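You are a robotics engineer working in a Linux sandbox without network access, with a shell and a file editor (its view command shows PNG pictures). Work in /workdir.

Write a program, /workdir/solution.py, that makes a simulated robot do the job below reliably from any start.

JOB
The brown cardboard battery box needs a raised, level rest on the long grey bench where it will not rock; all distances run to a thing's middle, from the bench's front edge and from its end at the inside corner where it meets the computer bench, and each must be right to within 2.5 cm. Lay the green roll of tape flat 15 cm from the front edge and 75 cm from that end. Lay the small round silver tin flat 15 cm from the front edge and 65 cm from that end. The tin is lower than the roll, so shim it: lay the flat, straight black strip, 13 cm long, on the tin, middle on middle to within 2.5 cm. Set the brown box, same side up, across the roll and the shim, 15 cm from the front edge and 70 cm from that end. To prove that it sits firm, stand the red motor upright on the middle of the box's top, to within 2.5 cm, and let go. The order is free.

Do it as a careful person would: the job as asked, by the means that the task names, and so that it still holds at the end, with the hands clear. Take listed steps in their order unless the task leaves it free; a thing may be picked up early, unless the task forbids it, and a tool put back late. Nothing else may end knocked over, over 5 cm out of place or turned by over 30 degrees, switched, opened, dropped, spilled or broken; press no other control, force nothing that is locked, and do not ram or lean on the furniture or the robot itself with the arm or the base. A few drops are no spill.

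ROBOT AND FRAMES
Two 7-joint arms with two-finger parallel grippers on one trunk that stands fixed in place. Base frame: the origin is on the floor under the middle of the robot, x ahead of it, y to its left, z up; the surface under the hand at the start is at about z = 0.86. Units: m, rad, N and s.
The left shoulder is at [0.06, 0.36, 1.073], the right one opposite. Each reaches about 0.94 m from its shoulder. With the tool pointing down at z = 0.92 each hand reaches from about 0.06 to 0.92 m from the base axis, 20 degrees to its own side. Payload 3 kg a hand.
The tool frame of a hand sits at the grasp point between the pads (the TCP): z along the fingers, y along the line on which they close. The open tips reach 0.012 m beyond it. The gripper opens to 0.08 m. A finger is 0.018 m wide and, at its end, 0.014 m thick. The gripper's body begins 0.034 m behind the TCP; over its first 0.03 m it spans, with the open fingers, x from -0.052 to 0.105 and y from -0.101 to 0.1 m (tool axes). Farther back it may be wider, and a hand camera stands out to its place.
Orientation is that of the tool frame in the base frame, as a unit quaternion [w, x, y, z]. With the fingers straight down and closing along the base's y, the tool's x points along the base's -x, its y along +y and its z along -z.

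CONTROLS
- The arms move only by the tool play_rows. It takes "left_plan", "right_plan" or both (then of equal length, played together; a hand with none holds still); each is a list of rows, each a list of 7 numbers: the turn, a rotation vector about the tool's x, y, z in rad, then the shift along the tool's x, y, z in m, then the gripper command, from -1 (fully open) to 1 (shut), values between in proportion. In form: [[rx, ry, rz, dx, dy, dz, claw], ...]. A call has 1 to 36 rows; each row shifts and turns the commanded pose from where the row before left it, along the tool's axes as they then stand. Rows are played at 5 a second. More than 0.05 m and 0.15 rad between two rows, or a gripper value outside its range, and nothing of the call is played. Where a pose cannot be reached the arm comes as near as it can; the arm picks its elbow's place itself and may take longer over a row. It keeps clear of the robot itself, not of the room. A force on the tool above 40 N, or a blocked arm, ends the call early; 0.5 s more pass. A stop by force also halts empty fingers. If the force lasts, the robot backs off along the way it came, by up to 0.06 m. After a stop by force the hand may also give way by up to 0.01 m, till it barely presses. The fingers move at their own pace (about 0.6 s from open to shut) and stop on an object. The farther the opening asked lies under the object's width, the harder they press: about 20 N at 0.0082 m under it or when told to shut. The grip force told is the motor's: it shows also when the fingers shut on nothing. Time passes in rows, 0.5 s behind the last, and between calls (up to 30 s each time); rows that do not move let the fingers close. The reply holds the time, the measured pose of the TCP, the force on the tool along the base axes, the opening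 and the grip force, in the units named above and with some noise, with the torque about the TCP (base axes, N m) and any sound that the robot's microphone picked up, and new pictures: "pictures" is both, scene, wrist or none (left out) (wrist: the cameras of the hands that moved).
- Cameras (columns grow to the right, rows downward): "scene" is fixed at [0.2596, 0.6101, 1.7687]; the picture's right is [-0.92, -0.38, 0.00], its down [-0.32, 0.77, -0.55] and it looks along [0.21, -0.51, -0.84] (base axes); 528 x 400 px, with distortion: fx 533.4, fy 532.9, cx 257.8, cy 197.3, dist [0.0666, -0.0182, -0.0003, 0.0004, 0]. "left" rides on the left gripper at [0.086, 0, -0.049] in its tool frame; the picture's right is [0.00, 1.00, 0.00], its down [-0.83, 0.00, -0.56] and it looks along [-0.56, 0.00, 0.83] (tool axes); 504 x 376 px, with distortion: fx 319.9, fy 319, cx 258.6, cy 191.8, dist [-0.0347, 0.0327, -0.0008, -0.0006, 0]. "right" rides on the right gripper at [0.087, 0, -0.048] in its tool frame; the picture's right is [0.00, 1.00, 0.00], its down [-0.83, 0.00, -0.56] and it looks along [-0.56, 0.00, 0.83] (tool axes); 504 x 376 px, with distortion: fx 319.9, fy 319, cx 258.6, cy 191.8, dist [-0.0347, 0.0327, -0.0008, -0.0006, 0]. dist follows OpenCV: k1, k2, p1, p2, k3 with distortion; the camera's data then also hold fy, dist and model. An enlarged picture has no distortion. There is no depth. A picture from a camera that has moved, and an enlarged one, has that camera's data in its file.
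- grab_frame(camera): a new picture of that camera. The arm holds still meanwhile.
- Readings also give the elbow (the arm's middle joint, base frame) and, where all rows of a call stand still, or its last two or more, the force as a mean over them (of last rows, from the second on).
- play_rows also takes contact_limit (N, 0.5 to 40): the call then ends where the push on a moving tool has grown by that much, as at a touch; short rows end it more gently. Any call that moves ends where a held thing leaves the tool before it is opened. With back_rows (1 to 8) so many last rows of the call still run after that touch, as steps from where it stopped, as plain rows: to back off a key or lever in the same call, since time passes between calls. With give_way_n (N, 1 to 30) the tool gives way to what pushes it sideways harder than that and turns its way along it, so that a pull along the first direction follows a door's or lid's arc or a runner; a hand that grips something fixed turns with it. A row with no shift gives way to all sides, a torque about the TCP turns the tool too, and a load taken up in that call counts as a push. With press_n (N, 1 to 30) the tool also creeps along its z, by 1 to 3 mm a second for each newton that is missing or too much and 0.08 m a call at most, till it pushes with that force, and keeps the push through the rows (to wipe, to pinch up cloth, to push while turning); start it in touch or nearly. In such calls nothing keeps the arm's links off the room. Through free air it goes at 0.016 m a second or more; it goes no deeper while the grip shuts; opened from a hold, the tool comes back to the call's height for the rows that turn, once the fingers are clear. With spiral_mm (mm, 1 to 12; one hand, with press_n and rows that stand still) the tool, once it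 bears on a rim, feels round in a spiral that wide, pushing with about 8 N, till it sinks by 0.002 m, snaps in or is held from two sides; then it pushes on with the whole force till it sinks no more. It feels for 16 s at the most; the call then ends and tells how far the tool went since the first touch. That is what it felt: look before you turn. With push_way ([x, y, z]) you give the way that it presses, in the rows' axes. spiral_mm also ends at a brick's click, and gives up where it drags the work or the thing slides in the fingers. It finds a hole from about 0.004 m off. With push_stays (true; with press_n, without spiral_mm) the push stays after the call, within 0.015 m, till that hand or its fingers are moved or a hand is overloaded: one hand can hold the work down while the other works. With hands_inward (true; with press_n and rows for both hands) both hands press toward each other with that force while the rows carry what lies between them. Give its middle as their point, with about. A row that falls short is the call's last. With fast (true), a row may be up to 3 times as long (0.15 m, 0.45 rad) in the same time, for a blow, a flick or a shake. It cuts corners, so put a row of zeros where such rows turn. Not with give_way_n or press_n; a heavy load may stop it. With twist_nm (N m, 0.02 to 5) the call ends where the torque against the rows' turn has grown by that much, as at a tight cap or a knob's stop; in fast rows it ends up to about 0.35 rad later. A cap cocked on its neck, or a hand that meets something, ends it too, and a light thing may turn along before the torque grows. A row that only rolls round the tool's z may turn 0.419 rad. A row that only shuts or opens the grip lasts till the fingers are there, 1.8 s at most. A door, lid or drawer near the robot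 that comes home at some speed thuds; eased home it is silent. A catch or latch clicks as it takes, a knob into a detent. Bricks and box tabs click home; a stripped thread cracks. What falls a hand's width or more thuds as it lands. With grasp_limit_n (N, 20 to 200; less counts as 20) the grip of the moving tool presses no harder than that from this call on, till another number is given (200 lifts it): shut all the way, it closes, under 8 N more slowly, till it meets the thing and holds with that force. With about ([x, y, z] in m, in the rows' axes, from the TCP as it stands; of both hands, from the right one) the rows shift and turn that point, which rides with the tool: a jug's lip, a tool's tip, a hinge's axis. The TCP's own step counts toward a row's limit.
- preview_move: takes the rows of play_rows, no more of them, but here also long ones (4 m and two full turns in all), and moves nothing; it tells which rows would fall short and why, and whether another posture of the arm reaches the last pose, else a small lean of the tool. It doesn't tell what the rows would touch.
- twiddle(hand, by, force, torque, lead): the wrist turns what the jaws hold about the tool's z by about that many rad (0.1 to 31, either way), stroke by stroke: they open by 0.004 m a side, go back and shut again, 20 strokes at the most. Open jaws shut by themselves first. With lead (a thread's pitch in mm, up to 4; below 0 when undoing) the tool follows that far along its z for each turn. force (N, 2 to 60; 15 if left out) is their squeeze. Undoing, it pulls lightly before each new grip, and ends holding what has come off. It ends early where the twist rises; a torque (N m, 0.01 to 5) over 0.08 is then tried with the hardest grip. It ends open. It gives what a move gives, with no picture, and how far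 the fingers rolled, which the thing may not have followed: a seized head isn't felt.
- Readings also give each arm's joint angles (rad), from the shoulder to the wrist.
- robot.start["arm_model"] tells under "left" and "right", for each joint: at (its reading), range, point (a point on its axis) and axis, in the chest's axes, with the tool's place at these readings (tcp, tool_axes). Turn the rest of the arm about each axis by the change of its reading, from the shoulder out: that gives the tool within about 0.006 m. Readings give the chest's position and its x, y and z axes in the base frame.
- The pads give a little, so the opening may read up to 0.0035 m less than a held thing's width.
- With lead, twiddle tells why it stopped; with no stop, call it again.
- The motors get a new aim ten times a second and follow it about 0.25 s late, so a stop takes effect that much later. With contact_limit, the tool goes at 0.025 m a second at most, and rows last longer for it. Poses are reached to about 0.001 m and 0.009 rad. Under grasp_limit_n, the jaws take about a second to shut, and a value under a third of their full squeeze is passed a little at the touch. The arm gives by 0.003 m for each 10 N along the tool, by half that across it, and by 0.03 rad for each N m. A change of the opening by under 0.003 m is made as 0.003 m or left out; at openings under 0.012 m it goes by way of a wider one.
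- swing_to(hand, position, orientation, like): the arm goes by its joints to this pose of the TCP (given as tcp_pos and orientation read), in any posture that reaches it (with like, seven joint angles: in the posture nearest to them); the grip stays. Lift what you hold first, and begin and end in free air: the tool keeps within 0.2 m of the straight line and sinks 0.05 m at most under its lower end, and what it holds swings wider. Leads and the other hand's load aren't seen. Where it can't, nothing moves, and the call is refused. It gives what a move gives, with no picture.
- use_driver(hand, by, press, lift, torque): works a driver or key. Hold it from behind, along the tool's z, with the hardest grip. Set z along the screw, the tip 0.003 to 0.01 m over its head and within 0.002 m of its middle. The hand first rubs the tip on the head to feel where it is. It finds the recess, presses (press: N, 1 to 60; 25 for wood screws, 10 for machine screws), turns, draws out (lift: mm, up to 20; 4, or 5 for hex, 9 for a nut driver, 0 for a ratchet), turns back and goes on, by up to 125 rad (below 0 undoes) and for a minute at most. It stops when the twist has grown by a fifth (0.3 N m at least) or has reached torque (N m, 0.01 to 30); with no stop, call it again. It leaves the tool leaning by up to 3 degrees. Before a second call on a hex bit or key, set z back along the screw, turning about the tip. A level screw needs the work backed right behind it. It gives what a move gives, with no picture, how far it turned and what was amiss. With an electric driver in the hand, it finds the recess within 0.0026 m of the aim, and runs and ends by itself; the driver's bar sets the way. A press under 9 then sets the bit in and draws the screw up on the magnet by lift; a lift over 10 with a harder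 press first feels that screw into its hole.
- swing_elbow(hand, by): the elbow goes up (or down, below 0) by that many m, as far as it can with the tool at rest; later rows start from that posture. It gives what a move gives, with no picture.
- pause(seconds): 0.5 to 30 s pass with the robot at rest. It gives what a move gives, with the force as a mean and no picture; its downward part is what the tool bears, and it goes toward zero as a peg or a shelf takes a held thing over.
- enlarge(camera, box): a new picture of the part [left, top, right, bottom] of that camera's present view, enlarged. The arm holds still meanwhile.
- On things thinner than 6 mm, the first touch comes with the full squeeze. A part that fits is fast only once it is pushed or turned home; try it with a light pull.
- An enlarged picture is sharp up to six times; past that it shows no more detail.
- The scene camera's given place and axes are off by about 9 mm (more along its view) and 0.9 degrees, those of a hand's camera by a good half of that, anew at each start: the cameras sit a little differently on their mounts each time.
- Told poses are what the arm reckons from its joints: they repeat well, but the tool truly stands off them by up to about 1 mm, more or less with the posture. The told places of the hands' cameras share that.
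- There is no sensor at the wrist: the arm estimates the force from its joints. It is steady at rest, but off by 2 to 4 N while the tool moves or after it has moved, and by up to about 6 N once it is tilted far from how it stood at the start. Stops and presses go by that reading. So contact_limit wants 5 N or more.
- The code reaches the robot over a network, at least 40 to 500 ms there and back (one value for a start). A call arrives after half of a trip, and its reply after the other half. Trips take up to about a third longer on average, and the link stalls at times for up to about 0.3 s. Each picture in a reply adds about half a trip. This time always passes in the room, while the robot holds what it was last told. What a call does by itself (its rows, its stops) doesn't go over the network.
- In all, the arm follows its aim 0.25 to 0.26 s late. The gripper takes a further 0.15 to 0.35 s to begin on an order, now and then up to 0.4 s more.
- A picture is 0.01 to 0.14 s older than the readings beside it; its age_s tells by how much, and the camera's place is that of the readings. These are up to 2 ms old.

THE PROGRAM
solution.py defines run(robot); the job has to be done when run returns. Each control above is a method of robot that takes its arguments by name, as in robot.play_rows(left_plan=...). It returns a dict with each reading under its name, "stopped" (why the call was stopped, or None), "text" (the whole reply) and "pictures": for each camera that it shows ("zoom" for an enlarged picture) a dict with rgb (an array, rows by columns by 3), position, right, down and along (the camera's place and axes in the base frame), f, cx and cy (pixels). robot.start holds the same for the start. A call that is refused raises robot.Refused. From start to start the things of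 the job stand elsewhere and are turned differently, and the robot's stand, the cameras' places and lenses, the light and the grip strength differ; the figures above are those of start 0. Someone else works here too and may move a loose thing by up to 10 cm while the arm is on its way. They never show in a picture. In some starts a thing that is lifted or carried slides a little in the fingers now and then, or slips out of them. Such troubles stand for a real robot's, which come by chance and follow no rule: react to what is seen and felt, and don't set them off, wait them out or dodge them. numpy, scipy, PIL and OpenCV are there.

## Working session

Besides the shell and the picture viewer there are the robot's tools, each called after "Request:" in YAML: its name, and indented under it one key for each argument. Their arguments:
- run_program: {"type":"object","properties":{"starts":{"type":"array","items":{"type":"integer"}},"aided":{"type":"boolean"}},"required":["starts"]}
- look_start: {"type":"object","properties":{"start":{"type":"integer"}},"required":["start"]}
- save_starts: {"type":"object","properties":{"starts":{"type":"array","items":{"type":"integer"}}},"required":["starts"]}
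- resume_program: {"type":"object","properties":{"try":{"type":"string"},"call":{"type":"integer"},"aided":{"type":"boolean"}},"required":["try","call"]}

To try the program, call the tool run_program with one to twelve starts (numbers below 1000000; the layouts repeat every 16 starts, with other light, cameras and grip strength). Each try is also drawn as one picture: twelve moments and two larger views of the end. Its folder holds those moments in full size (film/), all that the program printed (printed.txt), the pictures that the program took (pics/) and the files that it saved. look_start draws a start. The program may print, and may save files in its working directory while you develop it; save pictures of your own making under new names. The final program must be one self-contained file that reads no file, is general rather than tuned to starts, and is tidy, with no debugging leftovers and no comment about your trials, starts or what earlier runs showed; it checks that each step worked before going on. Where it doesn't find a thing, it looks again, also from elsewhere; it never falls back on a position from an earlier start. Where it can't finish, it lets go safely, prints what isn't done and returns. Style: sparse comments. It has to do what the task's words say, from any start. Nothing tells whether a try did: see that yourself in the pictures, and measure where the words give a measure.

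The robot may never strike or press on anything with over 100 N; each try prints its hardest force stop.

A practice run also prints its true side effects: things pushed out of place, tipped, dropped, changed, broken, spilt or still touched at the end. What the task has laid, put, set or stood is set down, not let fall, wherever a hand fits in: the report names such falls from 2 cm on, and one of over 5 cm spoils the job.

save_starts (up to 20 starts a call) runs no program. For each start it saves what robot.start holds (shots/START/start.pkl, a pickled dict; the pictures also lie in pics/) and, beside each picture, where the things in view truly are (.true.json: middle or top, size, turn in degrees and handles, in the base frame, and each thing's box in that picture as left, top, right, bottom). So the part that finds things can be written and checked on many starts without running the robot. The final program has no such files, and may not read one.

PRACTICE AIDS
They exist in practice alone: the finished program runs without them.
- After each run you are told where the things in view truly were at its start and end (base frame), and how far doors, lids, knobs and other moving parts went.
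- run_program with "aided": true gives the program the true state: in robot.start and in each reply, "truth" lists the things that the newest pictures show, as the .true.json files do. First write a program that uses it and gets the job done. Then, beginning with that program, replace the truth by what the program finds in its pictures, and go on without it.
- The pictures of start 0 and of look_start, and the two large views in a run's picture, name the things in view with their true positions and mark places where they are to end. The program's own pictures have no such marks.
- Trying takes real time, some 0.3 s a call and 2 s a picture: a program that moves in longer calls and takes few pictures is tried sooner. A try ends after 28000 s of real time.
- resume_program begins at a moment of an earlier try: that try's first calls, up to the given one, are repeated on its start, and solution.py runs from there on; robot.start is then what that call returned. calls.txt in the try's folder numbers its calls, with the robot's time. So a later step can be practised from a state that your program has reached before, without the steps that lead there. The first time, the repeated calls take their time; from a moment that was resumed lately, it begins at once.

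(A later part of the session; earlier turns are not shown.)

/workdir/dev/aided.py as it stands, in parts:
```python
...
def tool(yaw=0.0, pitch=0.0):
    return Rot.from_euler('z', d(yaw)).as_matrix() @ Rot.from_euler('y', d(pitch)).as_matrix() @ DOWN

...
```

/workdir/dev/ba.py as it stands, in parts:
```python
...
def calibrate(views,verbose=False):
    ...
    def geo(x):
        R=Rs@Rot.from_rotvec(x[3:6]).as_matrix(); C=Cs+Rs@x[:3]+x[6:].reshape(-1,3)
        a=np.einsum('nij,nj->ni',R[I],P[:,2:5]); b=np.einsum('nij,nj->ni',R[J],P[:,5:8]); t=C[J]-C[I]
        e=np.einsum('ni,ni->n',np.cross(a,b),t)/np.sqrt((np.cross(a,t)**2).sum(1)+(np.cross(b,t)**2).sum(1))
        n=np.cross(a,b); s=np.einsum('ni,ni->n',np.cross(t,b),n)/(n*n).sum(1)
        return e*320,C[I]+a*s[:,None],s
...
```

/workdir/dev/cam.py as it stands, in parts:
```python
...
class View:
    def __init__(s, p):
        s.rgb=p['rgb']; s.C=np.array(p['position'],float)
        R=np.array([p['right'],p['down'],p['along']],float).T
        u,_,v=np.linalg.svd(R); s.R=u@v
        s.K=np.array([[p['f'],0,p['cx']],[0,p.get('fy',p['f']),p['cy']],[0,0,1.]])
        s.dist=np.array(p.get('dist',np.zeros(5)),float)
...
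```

View /workdir/v.png

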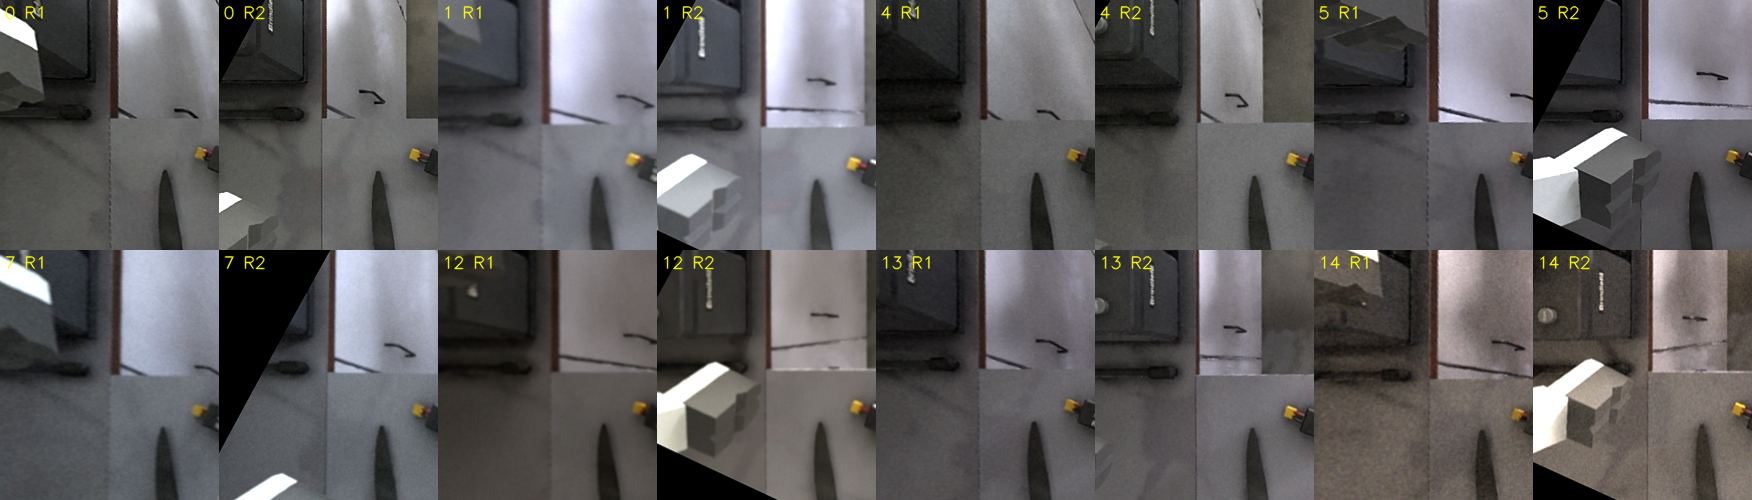

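```bash
cd /workdir; cat > dev/p1_see.py <<'E'
"""Build a level rest from a tape roll and a shimmed tin, set the battery box on it
and stand the motor on the box. Lengths are in m, angles in degrees."""
import itertools
from dataclasses import dataclass, replace

import cv2
import numpy as np
from scipy import ndimage
from scipy.optimize import least_squares
from scipy.spatial.transform import Rotation

BENCH_Z = 0.86
SIZE = {'tape': (0.062, 0.062, 0.019), 'tin': (0.051, 0.051, 0.014),
        'strip': (0.130, 0.030, 0.005), 'box': (0.150, 0.075, 0.060),
        'motor': (0.047, 0.047, 0.039)}
ROUND = ('tape', 'tin', 'motor')
MOTOR_BELL = (0.006, 0.028)
STRIP_EDGE = np.array([(0.065, 0.009), (0.046, 0.015), (0.029, 0.009), (-0.065, 0.008)])
UP = np.array([0.0, 0.0, 1.0])


def turn(yaw, pitch=0.0, roll=0.0):
    return Rotation.from_euler('ZYX', [yaw, pitch, roll], degrees=True).as_matrix()


def wrap(angle, around=0.0, period=360.0):
    return (angle - around + period / 2) % period - period / 2 + around


def gap(a, b):
    return float(np.hypot(a[0] - b[0], a[1] - b[1]))


def disc(radius):
    size = 2 * int(radius) + 1
    return cv2.getStructuringElement(cv2.MORPH_ELLIPSE, (size, size))


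def cylinder(radius, heights):
    a = np.linspace(0, 2 * np.pi, 32, endpoint=False)
    return np.vstack([np.c_[radius * np.cos(a), radius * np.sin(a), 0 * a + z] for z in heights])


def cuboid(xs, ys, zs):
    return np.array(list(itertools.product(xs, ys, zs)))


@dataclass
class Thing:
    name: str
    foot: np.ndarray
    yaw: float = 0.0
    pitch: float = 0.0
    roll: float = 0.0
    score: float = 1.0

    @property
    def axes(self):
        return turn(self.yaw, self.pitch, self.roll)

    @property
    def middle(self):
        return self.foot + self.axes[:, 2] * SIZE[self.name][2] / 2

    @property
    def tilt(self):
        return np.degrees(np.arccos(min(self.axes[2, 2], 1.0)))

    def hull(self, margin=0.0):
        length, width, height = SIZE[self.name]
        if self.name in ROUND:
            local = cylinder(width / 2 + margin, (0, height))
        else:
            x, y = length / 2 + margin, width / 2 + margin
            local = cuboid((-x, x), (-y, y), (0, height))
        return self.foot + local @ self.axes.T

    def points(self):
        length, width, height = SIZE[self.name]
        local = cuboid(*(np.linspace(-s / 2, s / 2, int(s / 0.008) + 2) for s in (length, width)),
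                       (0, height / 2, height))
        if self.name in ROUND:
            local = np.vstack([cylinder(width / k, (0, height / 2, height)) for k in (2, 4)])
        return self.foot + local @ self.axes.T


# ---------------------------------------------------------------- cameras

class View:
    """A hand camera's picture, with the tool's pose and opening at that moment."""

    def __init__(self, picture, tcp, tool, opening):
        self.raw = picture['rgb']
        self.tcp, self.tool, self.opening = tcp, tool, opening
        self.told_at = np.array(picture['position'], float)
        axes = np.array([picture[k] for k in ('right', 'down', 'along')], float).T
        self.told_axes = Rotation.from_matrix(axes).as_matrix()
        self.matrix = np.array([[picture['f'], 0, picture['cx']],
                                [0, picture.get('fy', picture['f']), picture['cy']], [0, 0, 1]])
        self.dist = np.array(picture.get('dist', np.zeros(5)), float)
        self.mount(np.zeros(6))

    def mount(self, error):
        self.at = self.told_at + self.told_axes @ error[:3]
        self.axes = self.told_axes @ Rotation.from_rotvec(error[3:]).as_matrix()

    def develop(self, error, gains):
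        self.mount(error)
        self.rgb = cv2.GaussianBlur(self.raw.astype(np.float32), (0, 0), 0.8) * gains
        self.clear = np.ones(self.raw.shape[:2], bool)
        for side in (-1, 1):
            y = side * (self.opening / 2 + np.array([-0.002, 0.017, 0.005, 0.032]))
            x = (-0.012, 0.012)
            finger = np.vstack([cuboid(x, y[:2], (0.014, -0.01)), cuboid(x, y[2:], (-0.034,))])
            self.clear &= ~self.silhouette(self.tcp + finger @ self.tool.T)
        return self

    def project(self, points):
        q = (points - self.at) @ self.axes
        depth = np.maximum(q[..., 2], 1e-3)
        x, y = np.clip(q[..., 0] / depth, -3, 3), np.clip(q[..., 1] / depth, -3, 3)
        k1, k2, p1, p2, k3 = self.dist
        r = np.minimum(x * x + y * y, 1.5)
        k = 1 + r * (k1 + r * (k2 + r * k3))
        u = x * k + 2 * p1 * x * y + p2 * (r + 2 * x * x)
        v = y * k + 2 * p2 * x * y + p1 * (r + 2 * y * y)
        return np.stack([u, v], -1) * self.matrix.diagonal()[:2] + self.matrix[:2, 2]

    def sights(self, pixels):
        flat = np.asarray(pixels, float).reshape(-1, 1, 2)
        xy = cv2.undistortPoints(flat, self.matrix, self.dist).reshape(-1, 2)
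        return np.c_[xy, np.ones(len(xy))]

    def ground(self, pixels, z):
        rays = self.sights(pixels) @ self.axes.T
        return self.at + rays * ((z - self.at[2]) / np.minimum(rays[:, 2], -0.05))[:, None]

    def silhouette(self, points):
        mask = np.zeros(self.raw.shape[:2], np.uint8)
        corners = cv2.convexHull(np.round(self.project(points) * 8).astype(np.int32))
        return cv2.fillConvexPoly(mask, corners, 1, shift=3) > 0

    def sample(self, points):
        """Colours at a 2-D array of points, and which of them are in plain view."""
        uv = self.project(points).astype(np.float32)
        seen = cv2.remap(self.clear.astype(np.float32), uv, None, cv2.INTER_LINEAR) > 0.99
        return cv2.remap(self.rgb, uv, None, cv2.INTER_LINEAR, None, cv2.BORDER_REPLICATE), seen

    def shows(self, points):
        return self.sample(points[None])[1].mean()


def pad_corners(grey):
    """Pixels at which the seam between each white finger and its black pad meets the tip."""
    grey = cv2.GaussianBlur(grey.astype(np.float32), (0, 0), 1.0)
    across, down = cv2.Sobel(grey, cv2.CV_32F, 1, 0), -cv2.Sobel(grey, cv2.CV_32F, 0, 1)
    height, width = grey.shape
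    run, slant, slide = np.arange(6.0, 30.0), 0.58, np.arange(-4, 4.01, 0.25)

    def read(image, v, u):
        return ndimage.map_coordinates(image, np.broadcast_arrays(v, u), order=1)

    def crest(profiles):
        weight = np.maximum(profiles - profiles.max(1, keepdims=True) / 2, 0) + 1e-9
        return weight @ slide / weight.sum(1)

    corners = []
    for side in (-1, 1):
        u, v = np.meshgrid(width / 2 + side * np.arange(125, 225), np.arange(height - 135, height - 28))
        u, v = u.reshape(-1, 1), v.reshape(-1, 1)
        seam = read(side * across, v + run, u + side * slant * run)
        tip = read(down, v, u - side * run[:18])
        best = np.argmax(np.maximum(np.percentile(seam, 25, axis=1), 0) *
                         np.sqrt(np.maximum(np.percentile(tip, 25, axis=1), 0)))
        u, v, t = u[best, 0], v[best, 0], run[:, None]
        us = u + side * slant * run + crest(read(side * across, v + t, u + side * slant * t + slide))
        v_tip = v + np.median(crest(read(down, v + slide, u - side * t[:18])))
        corners.append((np.polyval(np.polyfit(v + run, us, 1), v_tip), v_tip))
    return np.array(corners)


def match_features(views):
    """Pairs of sight lines that show the same spot: (first view, second view, sight, sight)."""
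    sift, found, pairs = cv2.SIFT_create(900, contrastThreshold=0.015), [], []
    for view in views:
        grey = (255 * (view.raw.mean(2) / 255) ** 0.6).astype(np.uint8)
        mask = cv2.erode(view.clear.astype(np.uint8), disc(14))
        spots, looks = sift.detectAndCompute(grey, mask)
        if len(spots) > 8:
            sights = view.sights(np.array([s.pt for s in spots]) - 0.25)
            found.append((sights, np.sqrt(looks / looks.sum(1, keepdims=True))))
        else:
            found.append(None)
    for i, j in itertools.combinations(range(len(views)), 2):
        if found[i] and found[j]:
            cost = np.sqrt(np.maximum(2 - 2 * found[i][1] @ found[j][1].T, 0))
            best, lowest = cost.argmin(1), np.sort(cost, axis=1)[:, :2]
            sure = (cost.argmin(0)[best] == np.arange(len(best))) & (lowest[:, 0] < 0.8 * lowest[:, 1])
            pairs += [(i, j, *found[i][0][k], *found[j][0][best[k]]) for k in np.flatnonzero(sure)]
    pairs = np.array(pairs).reshape(-1, 8)
    return pairs[:, 0].astype(int), pairs[:, 1].astype(int), pairs[:, 2:5], pairs[:, 5:]


def calibrate(views):
    """How a hand camera sits off its told mount, and its white balance."""
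    median = np.median(np.vstack([v.raw[::4, ::4].reshape(-1, 3) for v in views]), axis=0)
    gains = (median.mean() / median).astype(np.float32)
    for view in views:
        view.develop(np.zeros(6), gains)
    first, second, sight1, sight2 = match_features(views)
    corners = pad_corners(np.mean([v.raw.mean(2) for v in views], axis=0))
    spread = np.r_[[0.005] * 3, [0.006] * 3, [0.0004] * 3 * len(views)]

    def pad_miss():
        shown = [v.project(v.tcp + cuboid([0.007], np.array([-1, 1]) * (v.opening / 2 + 0.0105), [0.0103])
                           @ v.tool.T) for v in views]
        return (np.mean(shown, axis=0) - corners).ravel()

    def sight_miss(x):
        for view in views:
            view.mount(x[:6])
        axes = np.array([v.axes for v in views])
        at = np.array([v.at for v in views]) + x[6:].reshape(-1, 3)
        a = np.einsum('nij,nj->ni', axes[first], sight1)
        b = np.einsum('nij,nj->ni', axes[second], sight2)
        base = at[second] - at[first]
        scale = np.sqrt((np.cross(a, base) ** 2 + np.cross(b, base) ** 2).sum(1)) + 1e-9
        return views[0].matrix[0, 0] * (np.cross(a, b) * base).sum(1) / scale

    x = np.zeros(len(spread))
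    for gate, noise in ((12, 4), (3, 1), (1.2, 0.5)):
        keep = abs(sight_miss(x)) < gate
        x = least_squares(lambda p: np.r_[sight_miss(p)[keep] / noise, pad_miss() / 0.7, p / spread],
                          x, loss='soft_l1', x_scale=spread).x
    for view in views:
        view.develop(x[:6], gains)
    return x[:6], gains, abs(pad_miss()).max() < 2.5


# ---------------------------------------------------------------- the bench

@dataclass
class Bench:
    """The inside corner, the direction from the front edge to the wall, and the depth."""
    corner: np.ndarray
    yaw: float
    depth: float

    def place(self, from_front, from_end, height=0.0):
        local = np.stack(np.broadcast_arrays(from_front, from_end, height), -1)
        return self.corner + local @ turn(self.yaw).T

    def measure(self, points):
        return (points - self.corner) @ turn(self.yaw)


def edge_strength(view, points):
    """Step in log colour from row to row of a grid of points; NaN where unseen."""
    rgb, seen = view.sample(points)
    level = cv2.blur(np.log(rgb + 4), (5, 1))
    step = np.full(rgb.shape, np.nan)
    step[2:-2] = level[4:] - level[:-4]
    step[~ndimage.binary_erosion(seen, np.ones((5, 5)))] = np.nan
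    return step


def row_quantile(values, share, least):
    count = np.isfinite(values).sum(1)
    picked = np.sort(values, axis=1)[np.arange(len(values)), (share * count).astype(int) % values.shape[1]]
    return np.where(count >= least, picked, np.nan)


def agreed(profiles):
    """Edges in the bench's plane show at the same place in every view."""
    return np.nan_to_num(row_quantile(np.array(profiles).T, 0.3, 2))


def peak(places, profile):
    top = int(np.argmax(profile))
    near = slice(max(top - 4, 0), top + 5)
    weight = np.maximum(profile[near] - profile[top] / 2, 0) + 1e-9
    return float(weight @ places[near] / weight.sum()), float(profile[top])


def find_front(views):
    """The bench's front edge and wall; the corner is as yet any point on that edge."""
    xs, ys = np.arange(0.1, 1.0, 0.002), np.arange(-0.6, 0.6, 0.008)

    def profile(yaw):
        grid = Bench(BENCH_Z * UP, yaw, 0).place(xs[:, None], ys)
        return agreed([row_quantile(abs(edge_strength(v, grid)).max(2), 0.4, 25) for v in views])

    yaw = 0.0
    for step in (2.0, 0.4, 0.1):
        yaws = yaw + step * np.arange(-4, 5)
        yaw = yaws[np.argmax([profile(a)[xs < 0.5].max() for a in yaws])]
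    edges = profile(yaw)
    front, strength = peak(xs, edges * (xs < 0.5))
    wall, wall_strength = peak(xs, edges * (xs > front + 0.3))
    if min(strength, wall_strength) < 0.06:
        return None
    return Bench(BENCH_Z * UP + front * turn(yaw)[:, 0], yaw, wall - front)


def find_end(views, bench):
    """The bench with its corner where the seam runs on into the computer bench's edge."""
    ys = np.arange(-1.25, -0.45, 0.002)
    inner = bench.place(np.arange(0.01, 0.22, 0.003), ys[:, None])
    outer = bench.place(np.arange(-0.16, -0.01, 0.003), ys[:, None])
    seam = agreed([row_quantile(abs(edge_strength(v, inner).mean(2)), 0.3, 25) for v in views])
    edge = agreed([ndimage.maximum_filter1d(
        row_quantile(abs(edge_strength(v, outer)).max(2), 0.3, 15), 13) for v in views])
    end, strength = peak(ys, seam * np.minimum(edge / 0.3, 1))
    return replace(bench, corner=bench.place(0, end)) if strength > 0.05 else None


# ---------------------------------------------------------------- the things

def colour_mask(view, name):
    r, g, b = cv2.split(view.rgb)
    if name == 'tape':
        mask = g - np.maximum(r, b) > 0.14 * (g + 12)
    elif name == 'motor':
        mask = r - np.maximum(g, b) > 0.38 * (r + 12)
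    else:
        mask = (g - b > 0.15 * (g + 12)) & (r > 1.06 * g) & (g > 0.56 * r)
    return (mask & view.clear).astype(np.uint8)


def blobs(view, name):
    """Patches of a thing's colour: (filled convex hull, free pixels of its rim), largest first."""
    mask = cv2.morphologyEx(colour_mask(view, name), cv2.MORPH_OPEN, disc(1))
    mask = cv2.morphologyEx(mask, cv2.MORPH_CLOSE, disc(2))
    if name == 'motor':
        mask = cv2.morphologyEx(mask, cv2.MORPH_OPEN, disc(4))
    contours = cv2.findContours(mask, cv2.RETR_EXTERNAL, cv2.CHAIN_APPROX_NONE)[0]
    inside = ndimage.binary_erosion(view.clear, iterations=3)
    for contour in sorted(contours, key=cv2.contourArea, reverse=True)[:6]:
        hull = cv2.fillConvexPoly(np.zeros_like(mask), cv2.convexHull(contour), 1)
        u, v = contour[:, 0].T
        free = inside[v, u] & (cv2.erode(hull, disc(3))[v, u] == 0)
        if hull.sum() > 250 and free.sum() > 30:
            yield (hull > 0) & view.clear, contour[free, 0][::1 + free.sum() // 200].astype(float)


def coloured_shape(thing):
    if thing.name == 'motor':
        return thing.foot + cylinder(SIZE['motor'][0] / 2, MOTOR_BELL) @ thing.axes.T
    return thing.hull()


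def rim_miss(view, rim, thing):
    """Signed distances, in pixels, of a rim from the outline that the thing would have."""
    shown = (coloured_shape(thing) - view.at) @ view.axes
    shown = shown[:, :2] / np.maximum(shown[:, 2:], 0.005)
    corners = shown[cv2.convexHull(shown.astype(np.float32), returnPoints=False).ravel()]
    sides = np.roll(corners, -1, 0) - corners
    normals = sides[:, ::-1] * (1, -1) / (np.hypot(*sides.T)[:, None] + 1e-12)
    return view.matrix[0, 0] * (rim @ normals.T - (corners * normals).sum(1)).max(1) + 0.5


def fit_outline(sightings, start, spread):
    """Move a thing until its outline lies on the rims; spread is the leeway in x, y, z and turns."""
    spread = np.array(spread, float)
    rims = [(view, view.sights(rim)[:, :2]) for view, (_, rim) in sightings]

    def moved(x):
        d = x * spread
        return Thing(start.name, start.foot + d[:3], start.yaw + d[3], start.pitch + d[4], start.roll + d[5])

    def misses(x):
        return np.concatenate([rim_miss(v, rim, moved(x)) for v, rim in rims] + [3 * x])

    x = least_squares(misses, np.zeros(6), loss='soft_l1', f_scale=3, max_nfev=40).x
    thing = moved(least_squares(misses, x, loss='cauchy', max_nfev=30).x)
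    view, (patch, _) = sightings[-1]
    drawn = view.silhouette(coloured_shape(thing)) & view.clear
    thing.score = (drawn & patch).sum() / max((drawn | patch).sum(), 1)
    return thing


def patch_middle(view, patch, z):
    return view.ground(np.argwhere(patch).mean(0)[::-1], z)[0]


def find_coloured(view, name, levels):
    """Candidates for the tape or the motor, standing at one of the given heights."""
    for blob, z in itertools.product(blobs(view, name), levels):
        rise = SIZE[name][2] / 2
        start = Thing(name, patch_middle(view, blob[0], z + rise) - rise * UP)
        if 0.25 < blob[0].sum() / max(view.silhouette(coloured_shape(start)).sum(), 1) < 2:
            yield fit_outline([(view, blob)], start, (0.1, 0.1, 0, 0, 0, 0))


def find_box(view):
    """Candidates for the box, at whatever height its apparent size tells."""
    for blob in itertools.islice(blobs(view, 'box'), 2):
        area = blob[0].sum()
        if area < 1500:
            continue
        reach = view.matrix[0, 0] * np.sqrt(0.013 / area)
        ray = view.sights(np.argwhere(blob[0]).mean(0)[::-1])[0] @ view.axes.T
        foot = view.at + ray * reach - 0.045 * UP
        foot[2] = max(foot[2], BENCH_Z)
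        for yaw in (0, 45, 90, 135):
            yield fit_outline([(view, blob)], Thing('box', foot, yaw), (0.2, 0.2, 0.2, 90, 0, 0))


def top_view(view, z, step):
    """The picture as seen from straight above on the plane at z: points, colours, seen."""
    height, width = view.clear.shape
    rim = view.ground([(0, 0), (width, 0), (0, height), (width, height)], z)[:, :2]
    reach = 1.3 * (view.at[2] - z) + 0.1
    low = np.maximum(rim.min(0), view.at[:2] - reach)
    high = np.minimum(rim.max(0), view.at[:2] + reach)
    x, y = np.meshgrid(*(np.arange(a, b, step) for a, b in zip(low, high)), indexing='ij')
    points = np.stack([x, y, 0 * x + z], -1)
    return (points, *view.sample(points))


def find_tin(view, z, step=0.001):
    """Candidates for the tin: a grey disc whose rim is edged all round."""
    radius, height = SIZE['tin'][0] / 2 / step, SIZE['tin'][2]
    points, rgb, seen = top_view(view, z + height, step)
    level = cv2.GaussianBlur(np.log(rgb.mean(2) + 4), (0, 0), 0.8)
    slope = (cv2.Sobel(level, cv2.CV_32F, 1, 0) + 1j * cv2.Sobel(level, cv2.CV_32F, 0, 1)) / 8
    edge = slope ** 2 / (abs(slope) ** 2 + 0.02 ** 2) * seen
    offsets = np.arange(-32, 33)
    spoke = offsets + 1j * offsets[:, None] + 1e-9
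    ring = np.exp(-((abs(spoke) - radius + 0.7) / 1.8) ** 2)
    ring = ring / ring.sum() * (spoke / abs(spoke)) ** 2
    score = cv2.filter2D(edge.real, -1, ring.real) + cv2.filter2D(edge.imag, -1, ring.imag)
    tinted = (np.ptp(rgb, axis=2) > 0.25 * (rgb.max(2) + 12)).astype(np.float32)
    score *= seen & (cv2.blur(tinted, (37, 37)) < 0.15)
    tops = np.argwhere((score == ndimage.maximum_filter(score, 31)) & (score > 0.25))
    for i, j in tops:
        yield Thing('tin', points[i, j] - height * UP, score=float(score[i, j]))


def find_strip(view, z, step=0.001):
    """Candidates for the strip: a black patch of its shape. The yaw points to its wide head."""
    length, _, height = SIZE['strip']
    points, rgb, seen = top_view(view, z + height, step)
    level = rgb.max(2)
    around = cv2.morphologyEx(cv2.blur(level, (5, 5)), cv2.MORPH_CLOSE, np.ones((61, 61)))
    shade = np.where(seen & (np.ptp(rgb, axis=2) < 0.25 * (level + 12)), level / (around + 1), 1)
    outline = np.vstack([STRIP_EDGE, STRIP_EDGE[::-1] * (1, -1)])
    for limit in (0.65, 0.55, 0.45):
        dark = cv2.morphologyEx((shade < limit).astype(np.uint8), cv2.MORPH_OPEN, disc(4))
        for contour in cv2.findContours(dark, cv2.RETR_EXTERNAL, cv2.CHAIN_APPROX_SIMPLE)[0]:
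            if not 0.0015 < cv2.contourArea(contour) * step ** 2 < 0.0042:
                continue
            xy = points[cv2.drawContours(np.zeros_like(dark), [contour], 0, 1, -1) > 0][:, :2]
            along = np.linalg.eigh(np.cov(xy.T))[1][:, 1]
            reach = (xy - xy.mean(0)) @ along
            if abs(np.ptp(reach) - length) > 0.016:
                continue
            middle = xy.mean(0) + along * (reach.max() + reach.min()) / 2
            for way in (along, -along):
                local = (xy - middle) @ np.array([way, way[::-1] * (-1, 1)]).T
                half = np.interp(-local[:, 0], -STRIP_EDGE[:, 0], STRIP_EDGE[:, 1])
                shared = ((abs(local[:, 1]) <= half) & (abs(local[:, 0]) <= length / 2)).sum()
                both = len(xy) + cv2.contourArea(outline.astype(np.float32)) / step ** 2 - shared
                yield Thing('strip', np.r_[middle, z], np.degrees(np.arctan2(way[1], way[0])),
                            score=shared / both)
E
cat > dev/ev.py <<'E'
import sys,pickle,time; sys.path.insert(0,'dev')
from p1_see import *
NAMES={'tape':'insulating tape','tin':'solder paste tin','strip':'frame arm','box':'battery box','motor':'brushless motor'}
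def mk(e):
    h=[k for k in e['pictures'] if k!='scene'][0]; st=e['state']; q=st[h+'_orientation']
    v=View(e['pictures'][h],np.array(st[h+'_tcp_pos']),Rotation.from_quat([q[1],q[2],q[3],q[0]]).as_matrix(),st[h+'_grip_width']); v.hand=h; v.name=e['name']
    v.truth={k:t for k,n in NAMES.items() for t in (e['truth'] or []) if t['name']==n}
    return v
def load(s):
    L=pickle.load(open(f'runs/006_start{s}/log.pkl','rb')); V=[mk(e) for e in L[1:]]; cal={}
    for h,n in [('left',['L1','L2','L3']),('right',['R1','R2','R3','R4'])]:
        cal[h]=calibrate([v for v in V if v.name in n])
    for v in V: v.develop(*cal[v.hand][:2])
    c=[t for t in L[0]['truth'] if t['name']=='black mapping drone'][0]['centre']
    return V,cal,np.array([c[0]-.455,c[1]-.38])
S=[0,1,4,5,7,12,13,14]
E
cat > t.py <<'E'
import sys; sys.path.insert(0,'dev')
from ev import *
D={}
for s in S:
    t=time.time(); V,cal,o=load(s); D[s]=(V,cal,o); t1=time.time()
    b=find_front(V[:7]); t2=time.time(); e=find_end(V[3:5],b)
    print(s,[((c[0][:3]*1000).round(1),np.degrees(c[0][3:]).round(2),c[2]) for c in cal.values()])
    print('    yaw %.1f depth %.3f'%(b.yaw,b.depth),'goal err',((e.place(.15,.7)[:2]-o-[.35,-.13])*1000).round(1),'t %.1f %.1f'%(t1-t,t2-t1))
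pickle.dump(D,open('/tmp/D.pkl','wb'))
E
python3 t.py
```

```text
0 [(array([-0.7, -2.8,  7.3]), array([-0.36,  0.22,  0.84]), np.True_), (array([1.8, 7.9, 3.2]), array([0.18, 0.62, 0.15]), np.True_)]
    yaw -0.3 depth 0.502 goal err [-2.1  3.1] t 0.9 2.4
1 [(array([ 3. ,  0.4, -0.3]), array([-0.08,  0.53, -0.12]), np.True_), (array([1. , 0.2, 0.6]), array([0.28, 0.2 , 0.4 ]), np.True_)]
    yaw -0.1 depth 0.501 goal err [-0.3  1.7] t 1.1 2.6
4 [(array([-6.1,  4.4,  3.7]), array([-0.11, -0.13,  0.22]), np.True_), (array([-1.4,  1.7, 10.4]), array([0.11, 0.48, 0.45]), np.True_)]
    yaw -0.3 depth 0.502 goal err [-1.6  1. ] t 1.1 2.5
5 [(array([ 4.3, -3.9, -6.1]), array([-0.02, -0.05,  0.35]), np.True_), (array([ 0.7,  8.8, -1.9]), array([ 0.29,  0.31, -1.21]), np.True_)]Traceback (most recent call last):
  File "/workdir/t.py", line 8, in <module>
    print('    yaw %.1f depth %.3f'%(b.yaw,b.depth),'goal err',((e.place(.15,.7)[:2]-o-[.35,-.13])*1000).round(1),'t %.1f %.1f'%(t1-t,t2-t1))
                                                                 ^^^^^^^
AttributeError: 'NoneType' object has no attribute 'place'
```

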